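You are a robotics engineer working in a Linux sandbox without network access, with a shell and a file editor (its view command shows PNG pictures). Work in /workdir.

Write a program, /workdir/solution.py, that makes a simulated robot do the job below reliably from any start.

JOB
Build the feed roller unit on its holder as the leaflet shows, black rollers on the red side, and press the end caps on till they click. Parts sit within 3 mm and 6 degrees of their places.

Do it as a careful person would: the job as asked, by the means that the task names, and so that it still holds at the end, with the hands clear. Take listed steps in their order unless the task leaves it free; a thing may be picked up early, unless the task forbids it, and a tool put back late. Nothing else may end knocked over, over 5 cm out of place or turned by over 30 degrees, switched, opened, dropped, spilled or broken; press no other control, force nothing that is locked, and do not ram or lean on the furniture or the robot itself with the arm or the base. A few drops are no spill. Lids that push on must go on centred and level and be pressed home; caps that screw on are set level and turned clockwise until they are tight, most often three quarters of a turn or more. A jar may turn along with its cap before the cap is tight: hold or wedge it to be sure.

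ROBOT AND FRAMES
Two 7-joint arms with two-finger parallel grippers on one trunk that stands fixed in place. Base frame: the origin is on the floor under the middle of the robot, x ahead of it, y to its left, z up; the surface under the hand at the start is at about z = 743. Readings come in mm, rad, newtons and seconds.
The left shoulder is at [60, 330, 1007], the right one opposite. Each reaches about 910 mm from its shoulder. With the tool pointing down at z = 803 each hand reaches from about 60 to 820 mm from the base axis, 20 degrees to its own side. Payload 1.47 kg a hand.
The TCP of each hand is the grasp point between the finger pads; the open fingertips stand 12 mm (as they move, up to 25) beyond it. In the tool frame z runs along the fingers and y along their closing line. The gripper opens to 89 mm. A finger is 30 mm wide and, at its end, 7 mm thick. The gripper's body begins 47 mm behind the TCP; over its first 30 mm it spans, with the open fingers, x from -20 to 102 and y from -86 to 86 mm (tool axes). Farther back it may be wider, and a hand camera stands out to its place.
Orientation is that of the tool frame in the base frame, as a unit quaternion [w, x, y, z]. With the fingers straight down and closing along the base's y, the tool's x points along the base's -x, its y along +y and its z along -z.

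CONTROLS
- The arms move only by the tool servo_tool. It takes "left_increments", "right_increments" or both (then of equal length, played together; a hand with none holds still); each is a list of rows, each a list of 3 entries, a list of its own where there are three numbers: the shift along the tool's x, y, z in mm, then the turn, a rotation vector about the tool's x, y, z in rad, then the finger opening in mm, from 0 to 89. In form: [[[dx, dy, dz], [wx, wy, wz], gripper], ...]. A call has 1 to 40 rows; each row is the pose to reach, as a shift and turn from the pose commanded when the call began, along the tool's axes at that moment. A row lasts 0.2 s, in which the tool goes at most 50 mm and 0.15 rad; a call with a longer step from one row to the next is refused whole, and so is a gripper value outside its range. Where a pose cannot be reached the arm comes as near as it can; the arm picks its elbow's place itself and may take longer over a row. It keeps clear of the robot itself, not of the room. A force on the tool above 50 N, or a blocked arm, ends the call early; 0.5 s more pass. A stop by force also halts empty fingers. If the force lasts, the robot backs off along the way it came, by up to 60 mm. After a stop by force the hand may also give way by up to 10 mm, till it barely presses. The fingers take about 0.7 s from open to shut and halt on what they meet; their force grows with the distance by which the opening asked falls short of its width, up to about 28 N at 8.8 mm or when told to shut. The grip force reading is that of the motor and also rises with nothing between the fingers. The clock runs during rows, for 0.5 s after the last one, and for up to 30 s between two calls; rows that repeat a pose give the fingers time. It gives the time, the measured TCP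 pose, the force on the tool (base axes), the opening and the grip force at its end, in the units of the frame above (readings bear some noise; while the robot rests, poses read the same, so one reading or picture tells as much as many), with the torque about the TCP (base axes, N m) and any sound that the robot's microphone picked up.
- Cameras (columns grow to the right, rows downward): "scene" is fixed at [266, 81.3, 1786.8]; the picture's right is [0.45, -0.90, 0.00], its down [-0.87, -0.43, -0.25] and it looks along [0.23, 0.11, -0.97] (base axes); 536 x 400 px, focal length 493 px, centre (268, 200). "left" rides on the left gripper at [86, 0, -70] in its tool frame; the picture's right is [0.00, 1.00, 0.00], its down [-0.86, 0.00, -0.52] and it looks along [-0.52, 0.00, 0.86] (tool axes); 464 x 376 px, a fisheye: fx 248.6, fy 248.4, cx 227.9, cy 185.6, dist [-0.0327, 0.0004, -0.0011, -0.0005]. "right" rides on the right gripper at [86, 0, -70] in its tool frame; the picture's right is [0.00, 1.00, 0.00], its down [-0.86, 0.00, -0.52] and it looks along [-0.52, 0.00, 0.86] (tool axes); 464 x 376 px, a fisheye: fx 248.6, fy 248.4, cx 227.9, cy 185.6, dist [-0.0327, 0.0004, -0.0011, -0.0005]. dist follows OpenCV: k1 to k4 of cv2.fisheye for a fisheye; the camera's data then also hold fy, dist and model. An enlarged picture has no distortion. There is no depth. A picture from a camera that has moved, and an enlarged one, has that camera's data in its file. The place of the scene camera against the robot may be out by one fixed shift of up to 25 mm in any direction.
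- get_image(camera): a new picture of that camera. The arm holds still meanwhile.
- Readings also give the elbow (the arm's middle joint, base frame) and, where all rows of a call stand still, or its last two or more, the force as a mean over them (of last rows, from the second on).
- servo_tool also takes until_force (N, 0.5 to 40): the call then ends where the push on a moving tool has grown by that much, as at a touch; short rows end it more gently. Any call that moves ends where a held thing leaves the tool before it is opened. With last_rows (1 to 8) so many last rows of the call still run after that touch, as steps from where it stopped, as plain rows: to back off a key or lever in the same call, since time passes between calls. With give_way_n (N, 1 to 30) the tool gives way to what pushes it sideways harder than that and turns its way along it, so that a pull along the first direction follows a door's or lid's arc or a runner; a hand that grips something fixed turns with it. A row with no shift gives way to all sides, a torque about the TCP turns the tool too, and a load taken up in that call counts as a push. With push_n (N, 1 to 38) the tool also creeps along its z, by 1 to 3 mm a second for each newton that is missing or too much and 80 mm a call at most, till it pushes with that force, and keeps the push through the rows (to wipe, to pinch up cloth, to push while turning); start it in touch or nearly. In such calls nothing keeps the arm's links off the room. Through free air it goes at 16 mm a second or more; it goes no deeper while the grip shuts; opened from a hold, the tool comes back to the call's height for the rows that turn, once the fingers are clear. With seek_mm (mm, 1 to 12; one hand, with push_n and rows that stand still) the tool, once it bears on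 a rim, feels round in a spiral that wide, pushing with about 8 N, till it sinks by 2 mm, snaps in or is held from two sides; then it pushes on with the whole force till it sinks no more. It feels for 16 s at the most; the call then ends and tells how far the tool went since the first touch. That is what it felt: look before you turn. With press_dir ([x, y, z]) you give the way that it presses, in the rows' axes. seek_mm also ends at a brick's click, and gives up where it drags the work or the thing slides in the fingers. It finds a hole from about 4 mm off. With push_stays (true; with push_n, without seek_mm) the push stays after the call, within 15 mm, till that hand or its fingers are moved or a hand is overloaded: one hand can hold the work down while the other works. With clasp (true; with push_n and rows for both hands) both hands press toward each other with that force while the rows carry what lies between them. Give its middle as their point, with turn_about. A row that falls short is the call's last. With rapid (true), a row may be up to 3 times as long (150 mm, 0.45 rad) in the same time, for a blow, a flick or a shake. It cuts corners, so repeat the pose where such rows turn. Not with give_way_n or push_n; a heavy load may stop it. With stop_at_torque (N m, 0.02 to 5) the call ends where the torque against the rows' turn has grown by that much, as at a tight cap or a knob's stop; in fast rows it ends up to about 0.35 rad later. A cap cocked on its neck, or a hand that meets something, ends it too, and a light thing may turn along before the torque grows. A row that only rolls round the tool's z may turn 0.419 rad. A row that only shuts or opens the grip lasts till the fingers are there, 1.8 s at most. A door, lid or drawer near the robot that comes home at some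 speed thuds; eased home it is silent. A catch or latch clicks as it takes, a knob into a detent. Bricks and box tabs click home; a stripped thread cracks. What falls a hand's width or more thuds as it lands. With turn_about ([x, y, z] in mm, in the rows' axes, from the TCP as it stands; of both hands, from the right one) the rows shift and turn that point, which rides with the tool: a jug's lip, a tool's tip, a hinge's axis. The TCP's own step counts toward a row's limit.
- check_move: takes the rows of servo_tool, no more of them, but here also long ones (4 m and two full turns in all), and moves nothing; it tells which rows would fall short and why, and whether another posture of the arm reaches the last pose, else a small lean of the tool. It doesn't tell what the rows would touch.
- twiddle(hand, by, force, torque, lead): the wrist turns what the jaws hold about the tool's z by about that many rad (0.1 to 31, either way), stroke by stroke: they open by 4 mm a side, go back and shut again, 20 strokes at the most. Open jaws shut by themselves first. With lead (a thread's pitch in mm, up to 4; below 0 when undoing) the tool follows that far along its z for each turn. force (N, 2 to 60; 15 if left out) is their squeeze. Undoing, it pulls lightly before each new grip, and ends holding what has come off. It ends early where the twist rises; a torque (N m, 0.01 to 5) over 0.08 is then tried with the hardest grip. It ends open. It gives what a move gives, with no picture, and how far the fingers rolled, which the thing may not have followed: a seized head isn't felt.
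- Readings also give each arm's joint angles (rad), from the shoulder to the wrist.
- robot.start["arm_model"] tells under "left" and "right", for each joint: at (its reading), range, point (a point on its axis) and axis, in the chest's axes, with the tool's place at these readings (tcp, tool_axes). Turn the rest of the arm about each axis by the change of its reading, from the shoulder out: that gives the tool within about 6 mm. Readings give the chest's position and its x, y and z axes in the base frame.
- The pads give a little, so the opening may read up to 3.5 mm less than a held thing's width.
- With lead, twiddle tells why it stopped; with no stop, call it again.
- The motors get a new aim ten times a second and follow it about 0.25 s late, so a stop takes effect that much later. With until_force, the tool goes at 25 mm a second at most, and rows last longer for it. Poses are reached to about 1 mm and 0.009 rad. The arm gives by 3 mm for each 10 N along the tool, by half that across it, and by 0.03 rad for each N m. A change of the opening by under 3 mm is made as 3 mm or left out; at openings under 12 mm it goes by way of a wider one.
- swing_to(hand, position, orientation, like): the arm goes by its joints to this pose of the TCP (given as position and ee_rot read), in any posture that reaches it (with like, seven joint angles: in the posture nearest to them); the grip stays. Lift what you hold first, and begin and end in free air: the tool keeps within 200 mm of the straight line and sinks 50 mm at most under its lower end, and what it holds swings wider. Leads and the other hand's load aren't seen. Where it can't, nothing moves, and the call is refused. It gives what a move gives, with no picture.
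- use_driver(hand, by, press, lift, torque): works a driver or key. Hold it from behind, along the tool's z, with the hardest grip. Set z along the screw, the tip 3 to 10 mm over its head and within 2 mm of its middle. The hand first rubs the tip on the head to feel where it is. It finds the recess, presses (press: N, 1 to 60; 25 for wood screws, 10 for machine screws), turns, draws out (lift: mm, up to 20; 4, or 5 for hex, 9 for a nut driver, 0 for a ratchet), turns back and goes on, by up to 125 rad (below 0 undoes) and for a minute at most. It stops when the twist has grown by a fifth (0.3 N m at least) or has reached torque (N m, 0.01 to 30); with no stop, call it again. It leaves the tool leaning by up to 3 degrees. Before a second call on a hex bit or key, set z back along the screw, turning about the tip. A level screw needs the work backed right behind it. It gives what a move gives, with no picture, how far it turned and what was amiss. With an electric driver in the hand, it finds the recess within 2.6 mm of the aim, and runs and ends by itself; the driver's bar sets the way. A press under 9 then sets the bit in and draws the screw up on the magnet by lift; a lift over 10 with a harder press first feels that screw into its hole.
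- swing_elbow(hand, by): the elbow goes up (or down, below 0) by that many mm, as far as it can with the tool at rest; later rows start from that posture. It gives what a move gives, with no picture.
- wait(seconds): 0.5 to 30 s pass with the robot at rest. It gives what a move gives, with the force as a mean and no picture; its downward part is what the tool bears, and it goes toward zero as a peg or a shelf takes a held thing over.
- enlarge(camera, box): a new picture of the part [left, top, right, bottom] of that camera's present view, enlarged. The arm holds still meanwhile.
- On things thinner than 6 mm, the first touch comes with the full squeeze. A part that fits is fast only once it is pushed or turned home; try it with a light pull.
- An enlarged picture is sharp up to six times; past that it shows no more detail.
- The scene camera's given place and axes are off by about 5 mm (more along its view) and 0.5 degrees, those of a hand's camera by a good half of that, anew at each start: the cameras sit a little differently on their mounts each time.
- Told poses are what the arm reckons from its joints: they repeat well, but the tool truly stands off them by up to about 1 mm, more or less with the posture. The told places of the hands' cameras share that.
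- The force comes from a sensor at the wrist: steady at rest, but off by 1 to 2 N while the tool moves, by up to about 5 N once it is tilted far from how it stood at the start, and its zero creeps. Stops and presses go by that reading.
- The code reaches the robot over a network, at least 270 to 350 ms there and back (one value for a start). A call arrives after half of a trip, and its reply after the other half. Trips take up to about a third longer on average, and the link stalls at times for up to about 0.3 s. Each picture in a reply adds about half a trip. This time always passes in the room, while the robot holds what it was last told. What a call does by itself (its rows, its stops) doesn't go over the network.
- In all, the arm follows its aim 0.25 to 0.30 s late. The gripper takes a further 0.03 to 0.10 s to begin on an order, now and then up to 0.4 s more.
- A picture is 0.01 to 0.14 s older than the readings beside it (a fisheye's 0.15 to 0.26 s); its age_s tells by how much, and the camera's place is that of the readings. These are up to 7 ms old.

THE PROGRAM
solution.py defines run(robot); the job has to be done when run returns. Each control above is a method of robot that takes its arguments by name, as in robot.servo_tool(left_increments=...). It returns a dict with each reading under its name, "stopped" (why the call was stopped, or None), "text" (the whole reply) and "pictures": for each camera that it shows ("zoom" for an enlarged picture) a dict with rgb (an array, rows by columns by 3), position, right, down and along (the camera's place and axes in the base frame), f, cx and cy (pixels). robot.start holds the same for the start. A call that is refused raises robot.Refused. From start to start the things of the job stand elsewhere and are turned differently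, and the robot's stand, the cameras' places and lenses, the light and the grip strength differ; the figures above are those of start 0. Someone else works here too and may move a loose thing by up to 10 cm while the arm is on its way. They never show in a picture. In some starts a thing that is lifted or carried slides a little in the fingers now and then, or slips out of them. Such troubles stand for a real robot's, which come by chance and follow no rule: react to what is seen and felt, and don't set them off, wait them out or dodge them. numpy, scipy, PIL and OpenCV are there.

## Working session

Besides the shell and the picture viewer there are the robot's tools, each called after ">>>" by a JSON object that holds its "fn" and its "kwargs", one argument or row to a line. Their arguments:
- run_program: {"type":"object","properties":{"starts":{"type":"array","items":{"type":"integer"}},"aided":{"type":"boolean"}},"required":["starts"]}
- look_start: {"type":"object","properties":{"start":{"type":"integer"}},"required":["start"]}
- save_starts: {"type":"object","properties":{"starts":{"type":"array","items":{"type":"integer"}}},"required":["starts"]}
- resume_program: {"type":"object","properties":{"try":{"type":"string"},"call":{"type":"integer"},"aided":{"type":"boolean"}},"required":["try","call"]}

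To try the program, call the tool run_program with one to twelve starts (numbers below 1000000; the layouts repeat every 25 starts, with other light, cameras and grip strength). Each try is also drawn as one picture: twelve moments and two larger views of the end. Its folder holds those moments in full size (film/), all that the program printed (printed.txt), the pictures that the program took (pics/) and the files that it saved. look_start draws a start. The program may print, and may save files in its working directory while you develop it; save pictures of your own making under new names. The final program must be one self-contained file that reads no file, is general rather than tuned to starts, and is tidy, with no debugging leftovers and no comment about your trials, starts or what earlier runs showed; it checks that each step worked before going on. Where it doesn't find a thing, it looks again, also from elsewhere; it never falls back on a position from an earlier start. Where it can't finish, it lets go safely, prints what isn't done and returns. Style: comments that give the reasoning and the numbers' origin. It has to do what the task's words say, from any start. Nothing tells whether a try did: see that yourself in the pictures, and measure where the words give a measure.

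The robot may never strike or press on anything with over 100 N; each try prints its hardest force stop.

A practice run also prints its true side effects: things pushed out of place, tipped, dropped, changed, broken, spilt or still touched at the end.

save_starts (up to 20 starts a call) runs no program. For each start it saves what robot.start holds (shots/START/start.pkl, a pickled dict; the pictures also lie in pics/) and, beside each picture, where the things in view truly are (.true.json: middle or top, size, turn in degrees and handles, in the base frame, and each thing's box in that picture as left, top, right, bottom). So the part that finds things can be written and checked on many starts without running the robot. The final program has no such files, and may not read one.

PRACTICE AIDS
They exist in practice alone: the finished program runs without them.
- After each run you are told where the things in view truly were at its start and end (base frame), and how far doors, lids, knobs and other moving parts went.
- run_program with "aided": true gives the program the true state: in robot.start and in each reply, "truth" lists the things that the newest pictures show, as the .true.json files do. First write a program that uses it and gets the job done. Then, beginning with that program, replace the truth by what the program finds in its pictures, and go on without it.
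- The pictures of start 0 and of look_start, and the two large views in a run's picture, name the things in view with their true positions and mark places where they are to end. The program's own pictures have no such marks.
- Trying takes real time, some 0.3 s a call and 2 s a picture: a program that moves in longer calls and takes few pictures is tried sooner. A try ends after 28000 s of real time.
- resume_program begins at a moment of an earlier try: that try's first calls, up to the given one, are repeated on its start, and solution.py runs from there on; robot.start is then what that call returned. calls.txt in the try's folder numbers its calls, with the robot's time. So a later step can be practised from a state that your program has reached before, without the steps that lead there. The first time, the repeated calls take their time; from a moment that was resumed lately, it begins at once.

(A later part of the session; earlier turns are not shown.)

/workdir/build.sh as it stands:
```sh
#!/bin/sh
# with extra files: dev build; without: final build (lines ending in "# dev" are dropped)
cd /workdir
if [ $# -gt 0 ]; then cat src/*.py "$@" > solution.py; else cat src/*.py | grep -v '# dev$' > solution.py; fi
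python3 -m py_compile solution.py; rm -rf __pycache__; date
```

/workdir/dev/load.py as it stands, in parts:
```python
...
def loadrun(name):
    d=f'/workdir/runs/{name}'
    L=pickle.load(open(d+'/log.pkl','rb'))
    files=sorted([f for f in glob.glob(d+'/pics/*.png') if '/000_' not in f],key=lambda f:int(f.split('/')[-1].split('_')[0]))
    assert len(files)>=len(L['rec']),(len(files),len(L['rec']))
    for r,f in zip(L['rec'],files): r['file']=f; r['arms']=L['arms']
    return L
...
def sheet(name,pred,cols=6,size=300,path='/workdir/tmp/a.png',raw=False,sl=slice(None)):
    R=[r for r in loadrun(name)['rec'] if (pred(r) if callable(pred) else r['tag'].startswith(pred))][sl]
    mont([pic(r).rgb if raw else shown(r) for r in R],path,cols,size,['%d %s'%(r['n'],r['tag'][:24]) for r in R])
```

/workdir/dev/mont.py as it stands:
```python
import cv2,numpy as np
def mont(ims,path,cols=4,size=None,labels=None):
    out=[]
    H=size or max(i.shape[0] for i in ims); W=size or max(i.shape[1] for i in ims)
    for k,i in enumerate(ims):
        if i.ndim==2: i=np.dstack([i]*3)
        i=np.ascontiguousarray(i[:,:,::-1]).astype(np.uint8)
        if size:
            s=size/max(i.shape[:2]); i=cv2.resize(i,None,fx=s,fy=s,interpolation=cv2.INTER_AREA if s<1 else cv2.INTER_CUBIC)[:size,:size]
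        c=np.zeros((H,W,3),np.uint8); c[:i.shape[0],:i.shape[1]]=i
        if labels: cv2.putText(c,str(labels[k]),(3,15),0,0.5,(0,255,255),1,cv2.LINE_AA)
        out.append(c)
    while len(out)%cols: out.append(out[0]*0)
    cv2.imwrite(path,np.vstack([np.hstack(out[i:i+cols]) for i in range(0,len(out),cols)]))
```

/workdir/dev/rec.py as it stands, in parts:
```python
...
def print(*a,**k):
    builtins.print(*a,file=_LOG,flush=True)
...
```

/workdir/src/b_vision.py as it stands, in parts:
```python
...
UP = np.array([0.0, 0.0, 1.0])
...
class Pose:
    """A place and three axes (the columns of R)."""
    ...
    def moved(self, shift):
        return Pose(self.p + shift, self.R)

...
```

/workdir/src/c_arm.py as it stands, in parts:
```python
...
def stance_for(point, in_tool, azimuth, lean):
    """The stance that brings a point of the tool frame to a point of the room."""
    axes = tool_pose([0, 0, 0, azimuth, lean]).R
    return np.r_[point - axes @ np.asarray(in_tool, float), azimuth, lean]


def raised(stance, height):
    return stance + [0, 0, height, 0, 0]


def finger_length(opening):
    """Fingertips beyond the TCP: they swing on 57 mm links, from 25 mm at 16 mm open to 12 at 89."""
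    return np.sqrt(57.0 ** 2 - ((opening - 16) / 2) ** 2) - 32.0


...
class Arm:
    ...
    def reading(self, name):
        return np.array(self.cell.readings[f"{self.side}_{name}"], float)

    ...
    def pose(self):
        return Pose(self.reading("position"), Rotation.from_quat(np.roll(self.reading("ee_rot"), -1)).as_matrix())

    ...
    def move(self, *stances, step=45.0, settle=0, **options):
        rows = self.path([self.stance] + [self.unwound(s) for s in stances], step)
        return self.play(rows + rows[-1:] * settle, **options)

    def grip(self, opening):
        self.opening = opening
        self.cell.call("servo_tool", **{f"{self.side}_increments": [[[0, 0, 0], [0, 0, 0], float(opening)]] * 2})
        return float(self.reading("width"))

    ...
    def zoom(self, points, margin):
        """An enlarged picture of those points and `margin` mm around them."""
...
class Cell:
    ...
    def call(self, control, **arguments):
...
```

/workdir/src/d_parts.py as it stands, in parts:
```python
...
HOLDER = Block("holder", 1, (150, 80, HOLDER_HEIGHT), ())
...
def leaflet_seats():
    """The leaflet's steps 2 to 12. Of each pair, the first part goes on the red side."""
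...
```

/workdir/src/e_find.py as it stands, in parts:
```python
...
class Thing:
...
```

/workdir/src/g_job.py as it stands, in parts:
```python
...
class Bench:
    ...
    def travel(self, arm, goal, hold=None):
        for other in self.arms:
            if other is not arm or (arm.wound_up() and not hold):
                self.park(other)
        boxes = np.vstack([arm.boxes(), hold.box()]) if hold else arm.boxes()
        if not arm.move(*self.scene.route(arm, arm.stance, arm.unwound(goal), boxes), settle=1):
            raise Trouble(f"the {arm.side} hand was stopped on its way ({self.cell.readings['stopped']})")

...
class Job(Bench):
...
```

```bash
cd /workdir; wc -l src/*; grep -v '^    \.' runs/009_start0/log.txt | cut -c1-900 | awk '/^SEAT/{printf "\n%s",$0;next} /^  /{printf " |%s",$0;next} {printf "\n%s",$0}' | sed 's/  */ /g'
```

```text
   10 src/a_head.py
  258 src/b_vision.py
  198 src/c_arm.py
  168 src/d_parts.py
  157 src/e_find.py
  234 src/f_plan.py
  227 src/g_job.py
 1252 total

CAL right 6 [ 0.69 1.37 -1.11] [556.03 91.67 769.26] 0.16
CAL left 6 [-3.64 1.39 2.82] [555.48 91.85 769.34] 0.15
SURVEY [('long br', [449.0, 304.0], 0.95), ('black r', [378.0, 410.0], 0.81), ('yellow ', [438.0, 179.0], 0.78), ('short s', [541.0, 386.0], 0.7), ('end cap', [332.0, 346.0], 0.81), ('bearing', [329.0, 158.0], 0.8), ('bearing', [641.0, 189.0], 1.01), ('black r', [622.0, 311.0], 0.82), ('short s', [716.0, 75.0], 0.73), ('short s', [674.0, 40.0], 0.72), ('rack', [650.0, -100.0], 0.93), ('long br', [581.0, -40.0], 0.82), ('white r', [502.0, -21.0], 0.74), ('white r', [785.0, 248.0], 0.36), ('rack', [527.0, 251.0], 1.0), ('end cap', [541.0, -78.0], 0.88), ('blue ge', [440.0, -171.0], 0.44), ('short s', [554.0, -115.0], 0.71), ('white r', [669.0, -200.0], 0.55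), ('pillar', [650.0, -76.0], 0.93), ('shaft', [650.0, -124.0], 0.93)]
SEAT shaft at -20 mm on the red side right [ 649.91 -124.41 880.23 7.43 0. ] [554.08 111.58 874.16 6.91 0. ] 0 1.6 t 119.3 | look [ 649.21 -124.04 755.34] [-0.7 0.37 0. ] 0.89 | look [ 649.16 -123.98 755.34] [-0.06 0.06 0. ] 0.91 | held [1.12 0.23 0. ] -0.0 0.82 | holder [0.2 0.13 0.05] 0.9 | put True left 0.3 planned 0 | seated [-0.36 -0.49 0. ] 0.84
SURVEY [('short s', [716.0, 75.0], 0.73), ('short s', [674.0, 40.0], 0.73), ('short s', [554.0, -115.0], 0.71), ('short s', [541.0, 386.0], 0.72), ('long br', [449.0, 304.0], 0.95), ('long br', [581.0, -41.0], 0.83), ('white r', [502.0, -21.0], 0.74), ('white r', [669.0, -200.0], 0.56), ('black r', [622.0, 311.0], 0.82), ('black r', [378.0, 410.0], 0.82), ('yellow ', [438.0, 179.0], 0.78), ('blue ge', [440.0, -171.0], 0.44), ('end cap', [541.0, -78.0], 0.88), ('end cap', [332.0, 346.0], 0.87), ('bearing', [641.0, 189.0], 1.01), ('bearing', [329.0, 158.0], 0.8), ('rack', [527.0, 251.0], 1.0), ('rack', [650.0, -100.0], 0.95), ('pillar', [650.0, -76.0], 0.95), ('shaft', [650.0, -124.0], 0.95)]
SEAT shaft at -20 mm on the plain side right [ 649.65 -124.27 880.23 7.43 0. ] [557.99 71.77 874.16 7.43 0. ] 0 1.4 t 216.5 | look [ 646.24 -113.07 755.34] [-3.41 11.2 0. ] 0.0
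TROUBLE the shaft is not where it was
SURVEY [('short s', [716.0, 75.0], 0.73), ('short s', [674.0, 40.0], 0.74), ('short s', [554.0, -115.0], 0.71), ('short s', [541.0, 386.0], 0.72), ('long br', [449.0, 304.0], 0.95), ('long br', [581.0, -41.0], 0.83), ('white r', [502.0, -21.0], 0.74), ('white r', [669.0, -200.0], 0.56), ('black r', [622.0, 311.0], 0.82), ('black r', [378.0, 410.0], 0.82), ('yellow ', [438.0, 179.0], 0.78), ('blue ge', [440.0, -172.0], 0.48), ('end cap', [541.0, -78.0], 0.88), ('end cap', [332.0, 346.0], 0.87), ('bearing', [642.0, 190.0], 1.03), ('bearing', [329.0, 158.0], 0.8), ('rack', [527.0, 251.0], 1.02), ('rack', [650.0, -101.0], 0.96), ('pillar', [650.0, -77.0], 0.96), ('shaft', [650.0, -125.0], 0.96)]
SEAT shaft at -20 mm on the plain side right [ 649.61 -124.69 880.23 7.43 0. ] [557.99 71.77 874.16 7.43 0. ] 0 1.4 t 279.8 | look [ 646.18 -113.48 755.34] [-3.43 11.21 0. ] 0.0
TROUBLE the shaft is not where it was
SURVEY [('short s', [716.0, 75.0], 0.76), ('short s', [674.0, 40.0], 0.74), ('short s', [553.0, -115.0], 0.72), ('short s', [541.0, 386.0], 0.72), ('long br', [449.0, 304.0], 0.95), ('long br', [581.0, -41.0], 0.83), ('white r', [502.0, -21.0], 0.75), ('white r', [669.0, -200.0], 0.56), ('black r', [622.0, 311.0], 0.82), ('black r', [378.0, 410.0], 0.82), ('yellow ', [438.0, 179.0], 0.78), ('blue ge', [440.0, -172.0], 0.48), ('end cap', [541.0, -78.0], 0.9), ('end cap', [332.0, 346.0], 0.87), ('bearing', [642.0, 190.0], 1.03), ('bearing', [330.0, 158.0], 0.81), ('rack', [527.0, 251.0], 1.04), ('rack', [650.0, -101.0], 0.96), ('pillar', [650.0, -77.0], 0.96), ('shaft', [649.0, -125.0], 0.96)]
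SEAT shaft at -20 mm on the plain side right [ 649.48 -124.64 880.23 7.43 0. ] [557.99 71.77 874.16 7.43 0. ] 0 1.4 t 343.1 | look [ 645.98 -113.47 755.34] [-3.5 11.18 0. ] 0.0
TROUBLE the shaft is not where it was
SEAT bearing plate at 0 mm left [329.74 158. 771.12 4.89 0. ] [555.48 91.85 797.12 4.81 0. ] 60.0 4.0 t 351.8 | look [329.33 157.69 743.34] [-0.41 -0.31 0. ] 0.92 | look [329.55 158.13 743.34] [0.22 0.44 0. ] 0.92 | held [ 0.09 -0.26 -0.43] -0.5 0.94 | holder [0.01 0.08 0.05] 0.54 | tip [0.28 0.37 0. ] 0.91 | tip [0.17 4.59 0. ] 0.06 | put True left 60.4 planned 60.0 | seated [-0.39 0.22 0. ] 0.84
SEAT short steel spacer at 12 mm on the red side left [541.21 385.66 770.84 6.38 0. ] [553.45 111.75 808.84 5.86 0. ] 48.0 3.6 t 395.4 | look [540.88 385.69 743.34] [-0.33 0.02 0. ] 0.88 | look [540.87 385.45 743.34] [-0.01 -0.24 0. ] 0.87 | held [ 0.43 -0.47 -0.34] 0.1 0.9 | holder [ 0.05 -0.24 0.3 ] 0.77 | tip [-0.06 0.16 0. ] 0.92 | put True left 48.5 planned 48.0 | seated [-0.37 0.22 0. ] 0.61
SEAT short steel spacer at 12 mm on the plain side right [ 553.56 -118.52 772.48 1.67 0.12] [556.69 68.89 810.4 7.43 0.12] 0.0 2.4 t 436.5 | look [ 552.91 -115.43 743.34] [-0.33 -0.06 0. ] 0.88 | look [ 552.47 -115.38 743.34] [-0.44 0.05 0. ] 0.99 | held [ 0.15 0.74 -1.04] -0.1 0.9 | holder [ 0.23 -0.27 0.15] 0.89 | tip [-2.41 -1.77 0. ] 0.12 | put True left 0.8 planned 0.0 | seated [ 0.24 -0.58 0. ] 0.81
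SEAT black roller at 22 mm on the red side left [378.36 409.85 774.17 6.65 0. ] [553.45 111.75 822.17 5.86 0. ] 36.0 2.6 t 483.6 | look [378.61 409.85 743.34] [0.26 0.01 0. ] 0.87 | look [378.11 409.82 743.34] [-0.51 -0.04 0. ] 0.88 | held [-0.48 -0.23 -0.45] -0.3 0.85 | holder [-0.01 -0.3 0.27] 0.78 | tip [-0.17 0.22 0. ] 0.97 | put True left 36.5 planned 36.0 | seated [-0.23 0.12 0. ] 0.7
SEAT white roller at 22 mm on the plain side right [499.18 -22.53 775.82 6.91 0.12] [558.29 68.77 823.74 1.67 0.12] 0.0 2.0 t 527.1 | look [503.09 -20.89 743.34] [ 1.46 -0.13 0. ] 0.93 | look [503.29 -20.79 743.34] [0.2 0.1 0. ] 0.88 | held [-0. 0.69 -0.97] -0.1 0.8 | holder [ 0.14 0.02 -0.01] 0.84 | tip [1.67 0.98 0. ] 0.08 | put True left 0.7 planned 0.0 | seated [-0.06 -0.88 0. ] 0.76
SEAT long brass spacer at 44 mm on the red side left [449. 303.85 774.34 6.12 0. ] [553.45 111.75 844.34 5.86 0. ] 12.0 1.7 t 589.0 | look [448.62 304.05 743.34] [-0.38 0.2 0. ] 0.96 | look [448.62 304. 743.34] [-0. -0.05 0. ] 0.93 | held [-1.17 -0.09 -0.72] 0.1 0.93 | holder [0.18 0.04 0.36] 0.73 | tip [-0.18 -0. 0. ] 0.93 | put True left 12.4 planned 12.0 | seated [-0.27 0.23 0. ] 0.66
SEAT long brass spacer at 44 mm on the plain side right [578.01 -42.48 775.98 6.65 0.12] [557.48 68.65 845.9 7.69 0.12] 0.0 2.4 t 632.6 | look [580.55 -39.83 743.34] [-0.41 1.53 0. ] 0.92 | look [580.49 -39.53 743.34] [-0.06 0.3 0. ] 0.94 | held [-0.06 1. -1.03] 0.3 0.88 | holder [0.2 0.07 0.14] 0.8 | tip [-0.78 -2.61 0. ] 0.13 | put True left 0.4 planned 0.0
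UNWIND right [-2.49 0.94 2.29 2.29 -0.66 1.58 0.05] | seated [-0.51 -0.46 0. ] 0.86
SEAT black roller at 62 mm on the red side left [622.44 311.41 774.17 6.12 0. ] [553.45 111.75 862.17 5.86 0. ] 0.0 1.1 t 696.7 | look [622.61 311.31 743.34] [ 0.17 -0.1 0. ] 0.91 | look [622.48 311.22 743.34] [-0.13 -0.08 0. ] 0.88 | held [-0.83 -0.34 -0.84] -0.2 0.84 | holder [ 0.18 -0.12 0.29] 0.73 | tip [-0.21 0.07 0. ] 0.92 | put True left 0.1 planned 0.0 | seated [-0.33 -0.01 0. ] 0.64
SEAT white roller at 62 mm on the plain side right [ 669.41 -200.15 774.17 5.34 0. ] [557.99 71.77 862.09 1.67 0. ] 0.0 1.5 t 741.5 | look [ 669.8 -200.22 743.34] [ 0.39 -0.07 0. ] 0.87 | look [ 670.68 -200.76 743.34] [ 0.88 -0.53 0. ] 0.87 | held [-1.32 0.76 -0.24] -0.1 0.82 | holder [ 0.25 -0.09 0.11] 0.78 | tip [ 2.32 -2.01 0. ] 0.08 | put True left -0.3 planned 0.0 | seated [-1.18 0.15 0. ] 0.84
SEAT short steel spacer at 84 mm on the red side left [674.19 40.29 770.84 6.91 0. ] [553.45 111.75 880.84 5.86 0. ] 0.0 1.7 t 795.4 | look [674.26 40.35 743.34] [0.08 0.06 0. ] 0.89 | look [674.23 40.02 743.34] [-0.04 -0.33 0. ] 0.93 | held [-0.71 -0.12 -0.5 ] 0.1 0.89 | holder [ 0.15 -0.09 0.41] 0.58 | tip [-0.13 0.02 0. ] 0.92 | put True left -0.4 planned 0.0 | seated [-0.17 -0.14 0. ] 0.55
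SEAT short steel spacer at 84 mm on the plain side left [714.2 77.46 772.48 5.34 0.12] [555.66 74.52 882.48 5.34 0.12] 0.0 2.3 t 840.0 | look [716.28 74.98 743.34] [0.23 0.08 0. ] 0.88 | look [716.24 74.86 743.34] [-0.04 -0.12 0. ] 0.92 | held [ 0.35 -0.14 -0.76] -0.0 0.89 | holder [ 0.1 -0.07 0.18] 0.67 | tip [2.02 6.35 0. ] 0.14 | put True left 0.3 planned 0.0 | seated [-0.71 0.12 0. ] 0.91
SEAT pillar at 2 mm on the red side right [654.39 -75.14 846.94 6.65 0.12] [550.31 149.77 862.86 1.67 0.12] 0 3.4 t 876.8 | look [650.13 -75.76 755.34] [-0.16 0.93 0. ] 0.76 | look [649.79 -75.97 755.34] [-0.35 -0.21 0. ] 0.6 | held [0.56 0.81 0.02] 0.1 0.51 | holder [-0.59 0.05 -0.1 ] 0.57 | put False left 1.3 planned 0
UNWIND right [-2.35 1.08 2.25 2.27 -0.76 1.7 0.16] | seated [-0.56 0.09 0. ] 0.61
SURVEY [('yellow ', [438.0, 179.0], 0.78), ('blue ge', [440.0, -172.0], 0.48), ('end cap', [541.0, -78.0], 0.9), ('end cap', [332.0, 346.0], 0.87), ('bearing', [642.0, 190.0], 1.03), ('rack', [527.0, 251.0], 1.04), ('rack', [650.0, -100.0], 1.0), ('pillar', [524.0, 227.0], 0.76), ('shaft', [529.0, 275.0], 0.76), ('pillar', [649.0, -124.0], 1.0), ('shaft', [650.0, -76.0], 1.0)]
SEAT pillar at 2 mm on the plain side left [523.16 221.05 846.3 4.55 0. ] [561.57 32.16 862.3 4.81 0. ] 0 2.5 t 998.3 | look [524.39 227.58 755.34] [0.28 0.61 0. ] 0.54 | look [524.61 227.48 755.34] [ 0.21 -0.1 0. ] 0.54 | held [ 0.13 -0.5 -0.03] -0.0 0.51 | holder [0.22 0.01 0.19] 0.45 | put True left 1.2 planned 0 | seated [-0.45 -0.76 0. ] 0.68
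SEAT bearing plate at 94 mm left [641.63 189.6 771.12 5.46 0. ] [555.48 91.85 891.12 4.81 0. ] 0.0 1.4 t 1043.3 | look [641.69 189.33 743.34] [ 0.05 -0.27 0. ] 0.89 | look [641.36 189.68 743.34] [-0.33 0.35 0. ] 0.92 | held [0.47 0.03 0.56] -0.0 0.95 | holder [-0.13 -0.23 0.45] 0.3 | tip [ 0.33 -0.15 0. ] 0.92 | tip [-4.45 -4.23 0. ] 0.22 | put True left 0.2 planned 0.0 | seated [-0.93 -0.18 0. ] 0.85
SEAT yellow gear at 106 mm on the red side left [437.85 179.08 769.59 6.65 0. ] [553.45 111.75 901.59 5.86 0. ] 0 0.9 t 1079.7 | look [438.32 179.3 743.34] [0.47 0.22 0. ] 0.95 | look [438.3 179.21 743.34] [-0.02 -0.09 0. ] 0.86 | held [-0.42 -0.07 -0.08] 0.0 0.95 | holder [ 0.29 -0.02 -0.6 ] 0.35 | tip [-0.73 -0.32 0. ] 0.94 | put True left 1.2 planned 0 | seated [-1.07 -0.97 0. ] 0.8
SEAT blue gear at 106 mm on the plain side right [ 440.33 -171.62 771.02 6.65 0. ] [557.99 71.77 902.95 1.67 0. ] 0 1.2 t 1130.3 | look [ 440.61 -170.71 743.34] [0.27 0.91 0. ] 0.91 | look [ 440.77 -170.23 743.34] [0.16 0.48 0. ] 0.89 | held [-0.38 0.88 -0.16] -0.1 0.86 | holder [ 0.26 -0.19 -0.12] 0.57 | tip [-3.43 3.8 0. ] 0.24 | put True left 1.2 planned 0 | seated [-1.3 -1.1 0. ] 0.88
SEAT end cap at 118 mm on the red side left [540.97 -78.14 770.84 5.34 0. ] [553.45 111.75 914.84 5.86 0. ] 0 1.4 t 1172.3 | look [540.11 -77.98 743.34] [-0.86 0.15 0. ] 0.96 | look [540.01 -77.69 743.34] [-0.09 0.3 0. ] 0.92 | held [ 0.18 -0.23 0.33] -0.4 0.82 | holder [ 0.22 -0.25 0.1 ] 0.34 | tip [-0.38 -0.28 0. ] 0.94 | put True left 2.6 planned 0 | seated [-0.87 -3.71 0. ] 0.83
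SEAT end cap at 118 mm on the plain side right [329.38 340.81 773.73 7.43 0.24] [553.26 68.36 917.65 6.91 0.24] 0 2.8 t 1228.6 | look [332.47 346.52 743.34] [0.71 0.39 0. ] 0.97 | look [332.55 346.86 743.34] [0.07 0.34 0. ] 0.94 | held [-0.13 1.04 0.27] -0.1 0.91 | holder [-0.17 -0.01 -0.46] 0.2 | tip [ 2.03 -1.34 0. ] 0.33 | put True left 1.2 planned 0 | seated [-0.36 -0.38 0. ] 0.88
```

View /workdir/runs/009_start0/film.png

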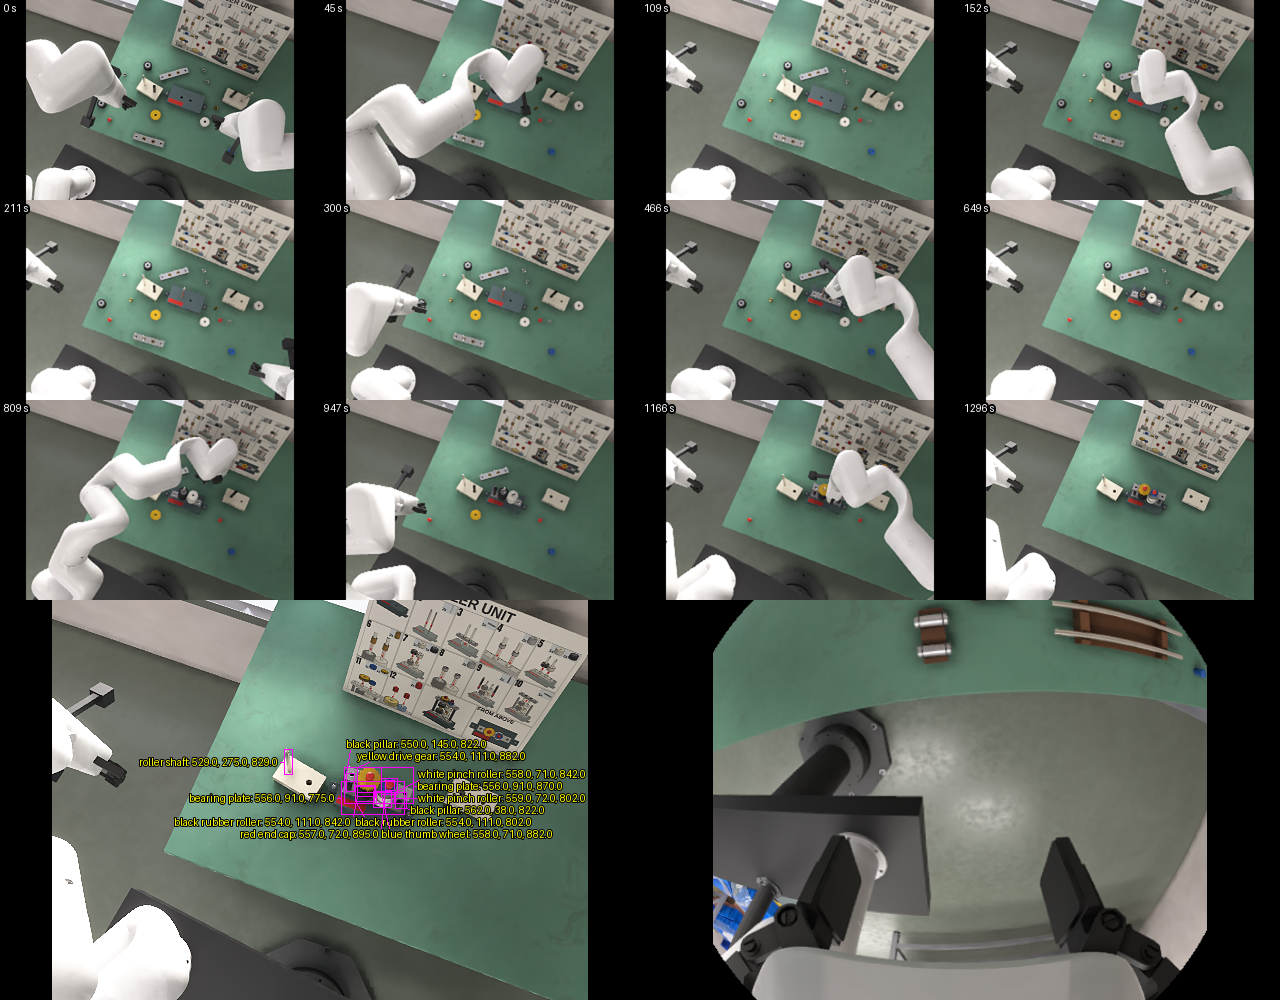

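```bash
cd /workdir && grep -n -i 'click\|thud\|sound\|hear\|micro' runs/009_start*/text.txt | cut -c1-300 | head; echo; awk '/SEAT end cap at 118 mm on the red/,/seated/' runs/009_start0/log.txt | sed 's/ q \[[^]]*\]//; s/  */ /g' | tail -14; echo; awk '/SEAT pillar at 2 mm on the red/,/seated/' runs/009_start0/log.txt | sed 's/ q \[[^]]*\]//; s/  */ /g' | tail -14 | head -8; grep -v '^    \.\|SURVEY\|look\|holder' runs/009_start9/log.txt | cut -c1-60 | awk '/^SEAT/{printf "\n%s",substr($0,6,22);next} /^  /{printf " |%s",$0;next} {printf "\n%s",$0}' | sed 's/  */ /g'; tail -30 runs/009_start9/text.txt | cut -c1-600 | tail -8
```

```text
 held [ 0.18 -0.23 0.33] -0.4 0.82
 holder [ 0.22 -0.25 0.1 ] 0.34
 tip [-0.38 -0.28 0. ] 0.94
 . 636 servo l 5 {} [553.4 111.5 930.7] F [-0.7 -0.2 1. ] w 16.0 28.2 
 . 637 servo l 3 {} [553.1 111.3 928.3] F [-0.6 -0.3 0.5] w 16.0 28.0 
 . 638 servo l 7 {'until_force': 8} [553.4 111.4 917.7] F [-0.6 -0.8 2.7] w 16.0 27.8 
 . 639 servo l 1 {'until_force': 10} [553.2 111.4 917.7] F [-0.8 -0.2 2.7] w 16.0 28.0 
 . 640 servo l 5 {'until_force': 30} [555.7 111.2 917.5] F [-1.1 -0.4 10.5] w 16.0 27.9 
 put True left 2.6 planned 0
 . 641 servo l 2 {} [555.6 111.2 917.9] F [-0.6 -0.3 0.7] w 23.9 0.1 
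 . 642 servo l 3 {} [553.9 111.3 931. ] F [-0.8 0.1 0.6] w 23.9 0.1 
 . 643 servo l 17 {} [ 329.3 519.4 1024.7] F [-0.7 -0.6 0.3] w 88.7 0.0 
 . 644 servo l 18 {} [406.4 183.4 956.2] F [-0.5 -0.5 0.8] w 88.7 0.1 
 seated [-0.87 -3.71 0. ] 0.83

 holder [-0.59 0.05 -0.1 ] 0.57
 . 479 servo r 4 {} [549.5 149.8 877.6] F [0.6 0.3 0.1] w 12.1 27.9 
 . 480 servo r 3 {} [550.4 150.4 875.8] F [0.4 0.3 0. ] w 12.1 28.0 
 . 481 servo r 7 {'until_force': 8} [549.2 149.5 866. ] F [0.3 0.7 0. ] w 12.1 27.8 
 . 482 servo r 1 {'until_force': 10} [549.8 149.7 865.3] F [0.6 0.7 0.3] w 12.1 27.5 
 . 483 servo r 5 {'until_force': 6} [549.5 149.8 864.1] F [0.6 0.8 0.6] w 12.1 28.1 stopped in row 5 (right hand): the force on the tool changed by as much as was asked; the commanded pose now lies on the row's line, as far along as the tool got
 put False left 1.3 planned 0
 . 484 servo r 2 {} [549.5 149.8 864. ] F [0.3 0.6 0.5] w 20.3 0.2 

CAL right 6 [1.93 0.46 2.78] [561.79 -83.56 775.2 ] 0.18
CAL left 6 [ 1.82 1.29 -0.54] [561.62 -83.96 775.6 ] 0.17
shaft at -20 mm on the | held [-0.74 0.24 0.01] -0.0 0.79 | put True left 0.5 planned 0
UNWIND right [ 1.98 0.56 -2.71 2.32 0.23 1.35 -0.84] | seated [-0.36 -0.69 0. ] 0.89
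shaft at -20 mm on the | held [ 0.47 -0. -0.01] -0.0 0.89 | put True left 0.6 planned 0 | seated [-0.25 -0.62 0. ] 0.91
bearing plate at 0 mm | held [ 0.56 -0.58 -0.81] -0.4 0.93 | tip [ 0.63 -0.08 0. ] 0.95 | tip [ 0.49 -0.2 0. ] 0.97 | put True left 60.2 planned 60.0 | seated [-0.65 0.25 0. ] 0.8
short steel spacer at | held [-0.63 -0.47 -0.41] 0.0 0.91 | tip [ 0.19 -0.31 0. ] 0.88 | put True left 48.7 planned 48.0 | seated [-0.51 0.3 0. ] 0.59
short steel spacer at | held [ 0.01 -0.49 -0.57] -0.2 0.88 | tip [ 0.22 -0.37 0. ] 0.93 | put True left 48.6 planned 48.0 | seated [-0.55 0. 0. ] 0.61
black roller at 22 mm | held [-1.09 -0.26 0.04] -0.4 0.83 | tip [-0.01 0.27 0. ] 0.95 | put True left 36.0 planned 36.0 | seated [-0.9 -0. 0. ] 0.71
white roller at 22 mm | held [-0.83 -0.13 -0.35] -0.0 0.88 | tip [ 0.27 -0.12 0. ] 0.89 | put True left 36.4 planned 36.0 | seated [-0.31 0.36 0. ] 0.74
long brass spacer at 4 | held [-0.97 -0.04 -0.63] 0.0 0.92 | tip [-0.24 -1.64 0. ] 0.89 | put True left 12.4 planned 12.0 | seated [-0.08 0.14 0. ] 0.65
long brass spacer at 4 | held [-1.19 0.14 -0.81] 0.3 0.91 | tip [0.05 0.31 0. ] 0.95 | put True left 16.4 planned 16.0 | seated [-0.44 -0.03 0. ] 0.63
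black roller at 62 mm | held [ 0.07 -0.03 -0.52] -0.5 0.84 | tip [-0.03 0.4 0. ] 0.93 | put True left -0.0 planned 0.0
UNWIND left [-2.38 1.02 2.27 2.26 -0.72 1.67 0.12] | seated [-0.46 -0.29 0. ] 0.66
white roller at 62 mm | held [ 0. -0.34 0.04] 0.3 0.89 | tip [ 0.57 -0.27 0. ] 0.95 | put True left 0.2 planned 0.0 | seated [-0.27 0.62 0. ] 0.75
short steel spacer at | held [-0.81 -0.67 -0.81] 0.2 0.9 | tip [ 0.88 -0.71 0. ] 0.94 | put True left 0.9 planned 0.0 | seated [-0.9 -0.18 0. ] 0.54
short steel spacer at | held [-0.48 -0.76 0.29] 0.1 0.88 | tip [ 0.17 -0.15 0. ] 0.93 | put True left -0.3 planned 0.0
UNWIND right [-2.48 0.94 2.29 2.28 -0.65 1.6 0.05] | seated [-0.6 0.34 0. ] 0.57
pillar at 2 mm on the | held [0.61 0.24 0.04] 0.0 0.58 | put True left 0.9 planned 0 | seated [-0.35 -0.65 0. ] 0.73
pillar at 2 mm on the | held [-4.15 -0.63 0. ] 0.0 0.38 | put True left 1.7 planned 0 | seated [ 0.15 -1.25 0. ] 0.68
bearing plate at 94 mm | held [ 0.78 -0.02 -0.03] -0.0 0.95 | tip [ 0.7 -0.35 0. ] 0.9 | tip [0.59 0.04 0. ] 0.93 | put True left 1.3 planned 0.0 | seated [-0.01 -0.55 0. ] 0.79
yellow gear at 106 mm | held [ 0.85 -0.88 -0.32] -0.2 0.92 | tip [ 0.6 -0.2 0. ] 0.91 | put False left 2.0 planned 0 | seated [-0.19 -2.54 0. ] 0.67
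blue gear at 106 mm on | held [ 1.46 -0.43 -0.48] -0.3 0.89 | tip [0.62 0.04 0. ] 0.96 | put False left 2.0 planned 0 | seated [-0.04 -2.32 0. ] 0.65
end cap at 118 mm on t | held [ 0.54 -0.23 -0.26] -0.2 0.88 | tip [ 0.65 -0.03 0. ] 0.94 | put True left 3.3 planned 0 | seated [ 0.13 -3.92 0. ] 0.82
Traceback (most recent call last): | File "solution.py", line 1281, in run | try: _run(robot) | ~~~~^^^^^^^ | File "solution.py", line 1250, in run | job.build() | ~~~~~~~~~^^ | File "solution.py", line 1237, in build | print('SEAT', seat.name, plan.arm.side, plan.take.stance | ^^^^^^^^
AttributeError: 'Option' object has no attribute 'arm'
right_ft_torque: [0.1, 0.03, 0.01]
right_width: 88.8
right_gripper_force: 0.0
right_joint angles: [-0.721, -0.469, 1.084, 2.255, 0.452, 1.164, -1.356]
right_elbow: [8.1, -222.0, 1279.3]
right joints allow a turn about the tool's z of: [5.061, -1.92]
chest position: [0.0, -0.0, 1007.0]
chest axes: [[1.0, 0.0, 0.0], [0.0, 1.0, 0.0], [0.0, 0.0, 1.0]]
```

```bash
cd /workdir/dev && python3 -c "
from load import *
sheet('009_start9','held',7,270,raw=True)
sheet('009_start9','inspect',7,270,'/workdir/tmp/b.png',raw=True,sl=slice(0,None,2))"
```

```text
(no output)
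```

View /workdir/tmp/a.png

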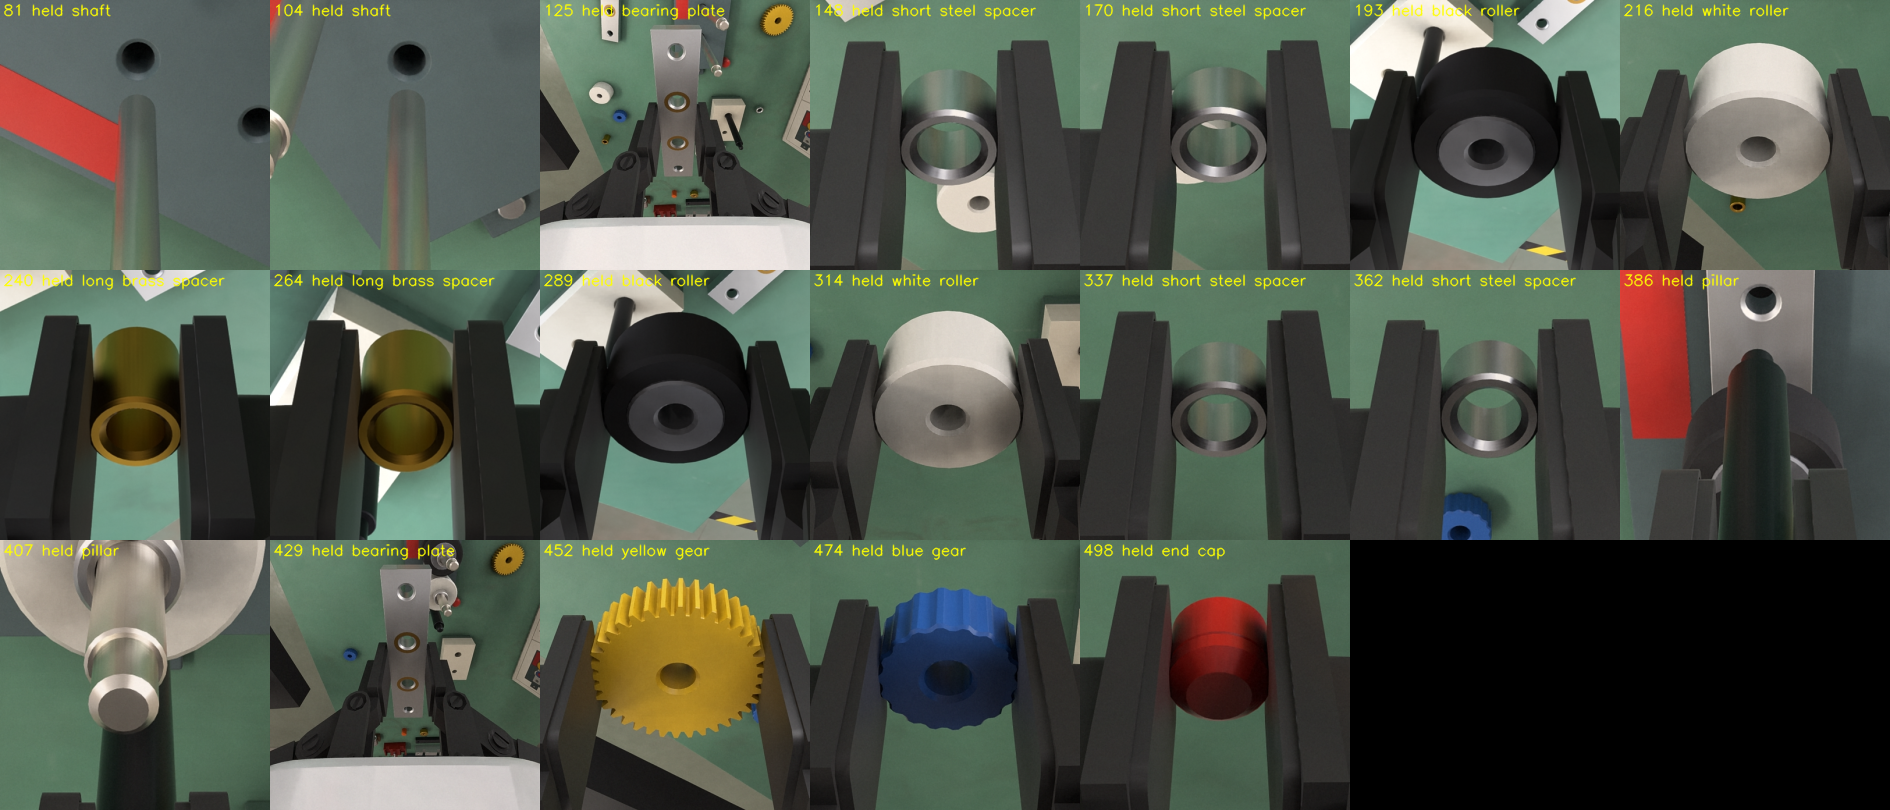

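View /workdir/tmp/b.png

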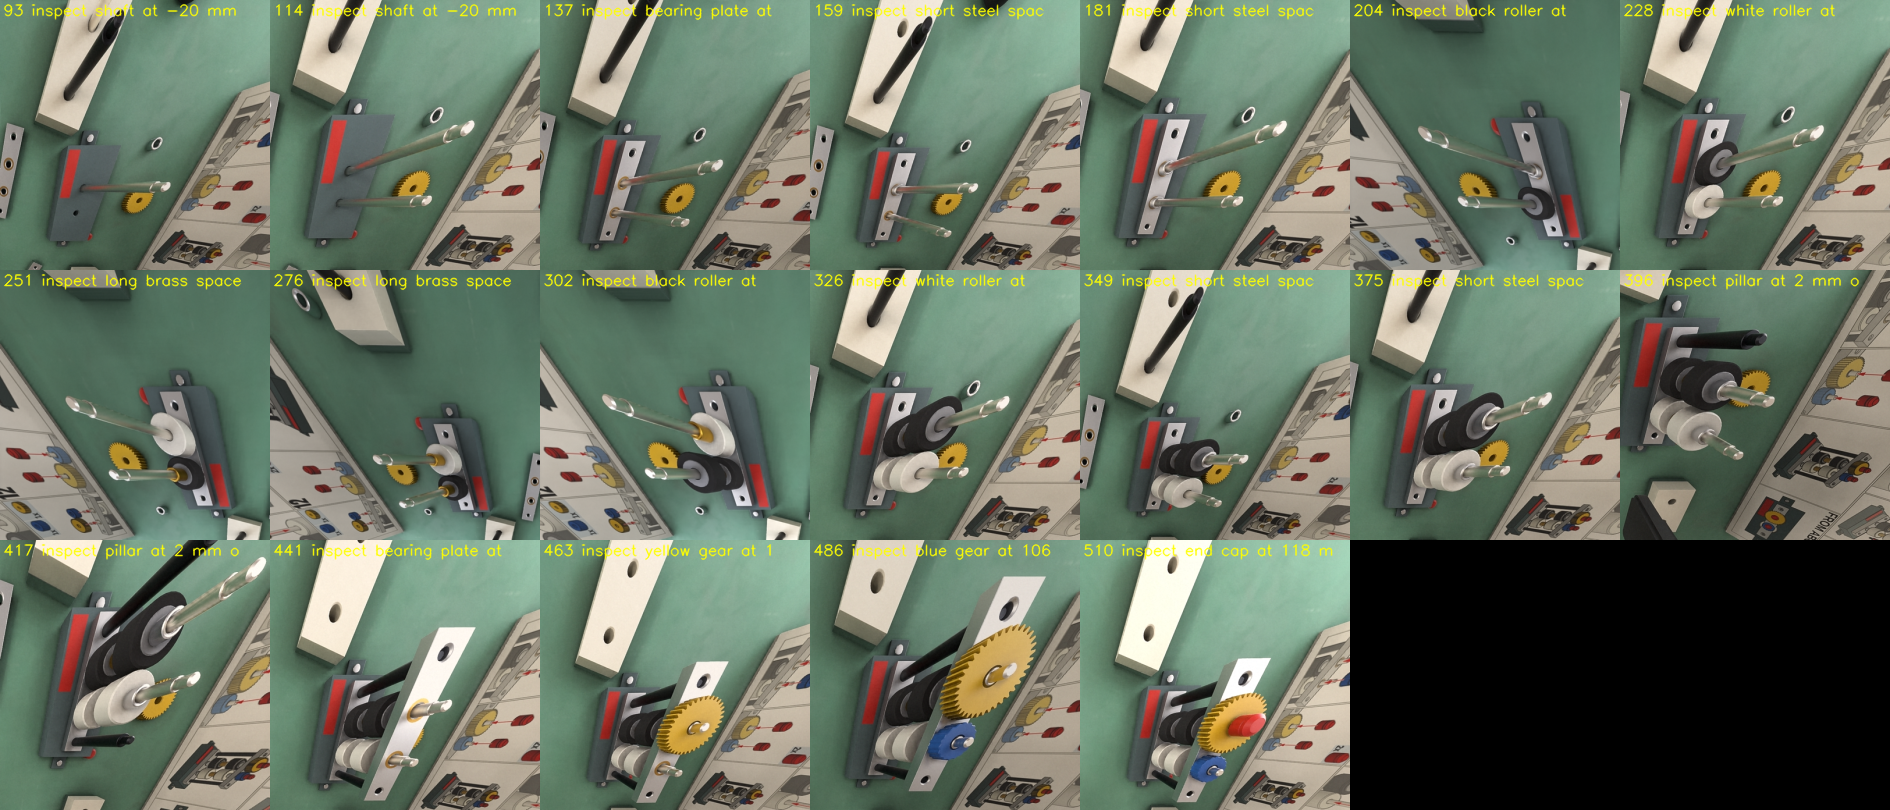

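```bash
cd /workdir
cat > dev/mkres.py <<'E'
# usage: mkres.py runname  -> dev/res.py with restore(robot) giving a calibrated Job
import sys,pickle
L=pickle.load(open(f'/workdir/runs/{sys.argv[1]}/log.pkl','rb'))
A={k:[x.tolist() for x in v] for k,v in L['arms'].items()}
open('/workdir/dev/res.py','w').write(f'''

def restore(robot):
    j=Job(robot); JOB.append(j); A={A}
    for a in j.arms:
        v=[np.array(x) for x in A[a.side]]; a.mount=Pose(v[0],v[1]); a.holder=Pose(v[2],v[3])
    j.scene.holder=a.holder; j.scene.table=a.holder.p[2]-26
    j.scene.fixed.append(Thing(HOLDER,a.holder.moved(-26*UP)))
    return j
''')
E
python3 dev/mkres.py 009_start9
cat > dev/p5.py <<'E'
def run(robot):
    j=restore(robot); arm=j.arms[1]; H=arm.holder
    for s in leaflet_seats()[:-1]: j.scene.fixed.append(Thing(s.kind,s.pose(H)))
    def looks():
        for az,off in ((0,[0,0,50]),(1.57,[0,0,50]),(-1.57,[0,0,50])):
            j.travel(arm,stance_for(H([20,0,125]),off,az,-0.2)); TAG[0]='cap'; arm.zoom(H([20,0,122]),26)
    looks()
    arm.grip(0)
    top=stance_for(H([20,0,135]),[0,0,finger_length(0)],0.5,0)
    j.travel(arm,raised(top,15)); arm.move(raised(top,3),settle=2)
    arm.move(raised(top,-3),step=1,until_force=3)
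    for f in (10,20,30,38):
        arm.cell.call('servo_tool',right_increments=[[[0,0,0],[0,0,0],0]]*10,push_n=f); print(arm.stance, arm.reading('ee_rot').tolist())
    arm.move(raised(top,20),step=5)
    arm.grip(89); looks()
E
./build.sh dev/res.py dev/p5.py dev/rec.py;  awk '/SEAT end cap at 118 mm on the red/,/seated/' runs/009_start9/log.txt | sed 's/ q \[[^]]*\]//; s/  */ /g' | tail -11 | head -7
```

```text
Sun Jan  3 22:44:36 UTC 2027
 . 501 servo r 5 {} [563.9 -63.3 936.5] F [ 0. -0.5 -0.2] w 15.8 27.6 
 . 502 servo r 3 {} [564.5 -64.3 933.7] F [ 0.1 -0.4 -0.5] w 15.8 27.5 
 . 503 servo r 7 {'until_force': 8} [564.4 -63.3 924.3] F [ 0.2 -0.4 1.4] w 15.8 27.4 
 . 504 servo r 1 {'until_force': 10} [563.1 -64. 924. ] F [ 0.5 -0.2 3.1] w 15.8 27.8 
 . 505 servo r 6 {'until_force': 30} [564.3 -63.2 924. ] F [ 0.1 -0.2 10.5] w 15.8 27.6 
 put True left 3.3 planned 0
 . 506 servo r 2 {} [564.2 -63.4 924.1] F [ 0.3 -0.4 -0.4] w 24.1 0.0 
```

>>> {"fn": "resume_program", "kwargs": {
  "try": "009_start9",
  "call": 511,
  "aided": true
}}

```text
start 9: the program ran to its end; ended at 1136 s after 31 calls; force stops 0; side effects: none; picture: runs/010_start9/film.png
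truly, at the start (base frame, mm): roller shaft middle [535.0, 87.0, 836.0], turned -111.0 degrees; black pillar middle [518.0, 42.0, 812.0], turned -111.0 degrees; bearing plate middle [433.0, -36.0, 755.0], turned -107.0 degrees; short steel spacer middle [686.0, -278.0, 754.0], turned 102.0 degrees; black rubber roller middle [567.0, 160.0, 760.0], turned -170.0 degrees; short steel spacer middle [676.0, -13.0, 754.0], turned 162.0 degrees; black rubber roller middle [652.0, 128.0, 760.0], turned 156.0 degrees; long brass spacer middle [496.0, 158.0, 758.0], turned 44.0 degrees; yellow drive gear middle [684.0, -95.0, 755.0], turned 122.0 degrees; roller shaft middle [606.0, -312.0, 836.0], turned -95.0 degrees; black pillar middle [610.0, -264.0, 812.0], turned -95.0 degrees; bearing plate middle [464.0, -275.0, 755.0], turned -121.0 degrees; short steel spacer middle [610.0, -392.0, 754.0], turned -79.0 degrees; white pinch roller middle [559.0, -393.0, 760.0], turned 86.0 degrees; short steel spacer middle [530.0, -331.0, 754.0], turned -97.0 degrees; white pinch roller middle [364.0, -198.0, 760.0], turned -121.0 degrees
truly, at the end (base frame, mm): roller shaft middle [560.0, -104.0, 830.0], turned -97.0 degrees; black pillar middle [557.0, -137.0, 829.0], turned -36.0 degrees; bearing plate middle [562.0, -84.0, 876.0], turned -95.0 degrees; black rubber roller middle [564.0, -64.0, 848.0], turned 111.0 degrees; yellow drive gear middle [563.0, -64.0, 888.0], turned 106.0 degrees; bearing plate middle [562.0, -84.0, 781.0], turned -95.0 degrees; white pinch roller middle [560.0, -104.0, 848.0], turned 146.0 degrees; blue thumb wheel middle [560.0, -104.0, 888.0], turned -132.0 degrees; red end cap middle [563.0, -64.0, 902.0], turned 103.0 degrees; red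 end cap middle [605.0, -159.0, 757.0], turned 64.0 degrees; pin block middle [527.0, 65.0, 766.0], turned -111.0 degrees; pin block middle [608.0, -288.0, 766.0], turned -95.0 degrees; leaflet middle [861.0, -178.0, 882.0], turned -91.0 degrees
```

```bash
cd /workdir; sed 's/ q \[[^]]*\]//; s/  */ /g' runs/010_start9/log.txt | cut -c1-170 | sed -n 6,24p; grep -v '^right\|^left\|^chest' runs/010_start9/text.txt | cut -c1-300 | grep -v '^[0-9]* *$' | sed -n 1,60p | grep -v clock | cut -d' ' -f2- | sort | uniq -c; grep -n -i -B1 -A1 click runs/010_start9/text.txt; cd dev; python3 -c "
from load import *
sheet('010_start9','cap',6,300,raw=True)
for r in loadrun('010_start9')['rec'][2:]: print([(t['name'],t['size'],t['foot_top_z']) for t in r['truth'] if 'cap' in t['name'] or 'blue' in t['name'] or 'shaft' in t['name']][:4])"
```

```text
 . 10 servo r 18 {} [565.1 -74.4 949.2] F [ 0.1 -0.5 -0.3] w 88.8 0.0 
 . 12 servo r 2 {} [565.2 -74.5 949.5] F [ 0.1 -0.3 -0.2] w 0.0 22.3 
 . 13 servo r 17 {} [ 328.6 -519.7 1028.7] F [ 0.1 -0.5 -0.2] w 0.0 21.7 
 . 14 servo r 18 {} [564.3 -64.1 947.8] F [ 0.5 -0.1 -0.4] w 0.0 22.0 
 . 15 servo r 3 {} [563. -63.3 938.6] F [ 0.3 -0.8 -0.4] w 0.0 21.7 
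 . 16 servo r 7 {'until_force': 3} [563.8 -63.3 935.2] F [ 0.4 -0.5 0.4] w 0.0 22.1 stopped in row 5 (right hand): the force on the tool changed by as much as was asked; 
 . 17 servo r 10 {'push_n': 10} [564.9 -63.4 934.7] F [-0.5 -0.2 10.4] w 0.0 21.9 
[564.9 -63.4 934.7 0.5 0.01] [0.0, 0.969, 0.247, 0.005]
 . 18 servo r 10 {'push_n': 20} [566.8 -62.7 933.5] F [-1.1 -0.3 19.4] w 0.0 22.5 
[566.8 -62.7 933.5 0.5 0.02] [-0.002, 0.969, 0.246, 0.008]
 . 19 servo r 10 {'push_n': 30} [568.3 -62.8 933.2] F [-3. -0.5 31.2] w 0.0 22.3 
[568.3 -62.8 933.2 0.5 0.02] [-0.003, 0.969, 0.246, 0.011]
 . 20 servo r 10 {'push_n': 38} [569.5 -62.4 933.1] F [-5.2 -1.9 38.9] w 0.0 22.1 
[569.5 -62.4 933.1 0.5 0.03] [-0.002, 0.969, 0.246, 0.013]
 . 21 servo r 5 {} [559.7 -63.6 934.1] F [0.9 0.3 7. ] w 0.0 21.6 
 . 22 servo r 2 {} [559.7 -64.4 933.7] F [ 0.1 -0.3 -0.6] w 88.8 0.0 
 . 23 servo r 18 {} [ 329.6 -519.7 1028.2] F [ 0.1 -0.1 0.1] w 88.8 0.0 
 . 24 servo r 18 {} [572.4 -63.4 949. ] F [ 0.3 -0.3 -0.4] w 88.8 0.0 
 . 26 servo r 17 {} [ 331.5 -520.5 1030. ] F [ 0.3 -0.2 -0.1] w 88.8 0.0 
      1 in row 5 (right hand): the force on the tool changed by as much as was asked; the commanded pose now lies on the row's line, as far along as the tool got
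      1 snap
[('roller shaft', [9.0, 9.0, 148.0], [755.0, 904.0]), ('roller shaft', [9.0, 9.0, 148.0], [755.0, 904.0])]
[('roller shaft', [9.0, 9.0, 148.0], [755.0, 904.0]), ('roller shaft', [9.0, 9.0, 148.0], [755.0, 904.0])]
[('roller shaft', [9.0, 9.0, 148.0], [755.0, 904.0]), ('roller shaft', [9.0, 9.0, 148.0], [755.0, 904.0])]
[('roller shaft', [9.0, 9.0, 148.0], [755.0, 904.0]), ('roller shaft', [9.0, 9.0, 148.0], [755.0, 904.0])]
[('roller shaft', [9.0, 9.0, 148.0], [755.0, 904.0]), ('roller shaft', [9.0, 9.0, 148.0], [755.0, 904.0])]
[('roller shaft', [9.0, 9.0, 148.0], [755.0, 904.0]), ('roller shaft', [9.0, 9.0, 148.0], [755.0, 904.0])]
```

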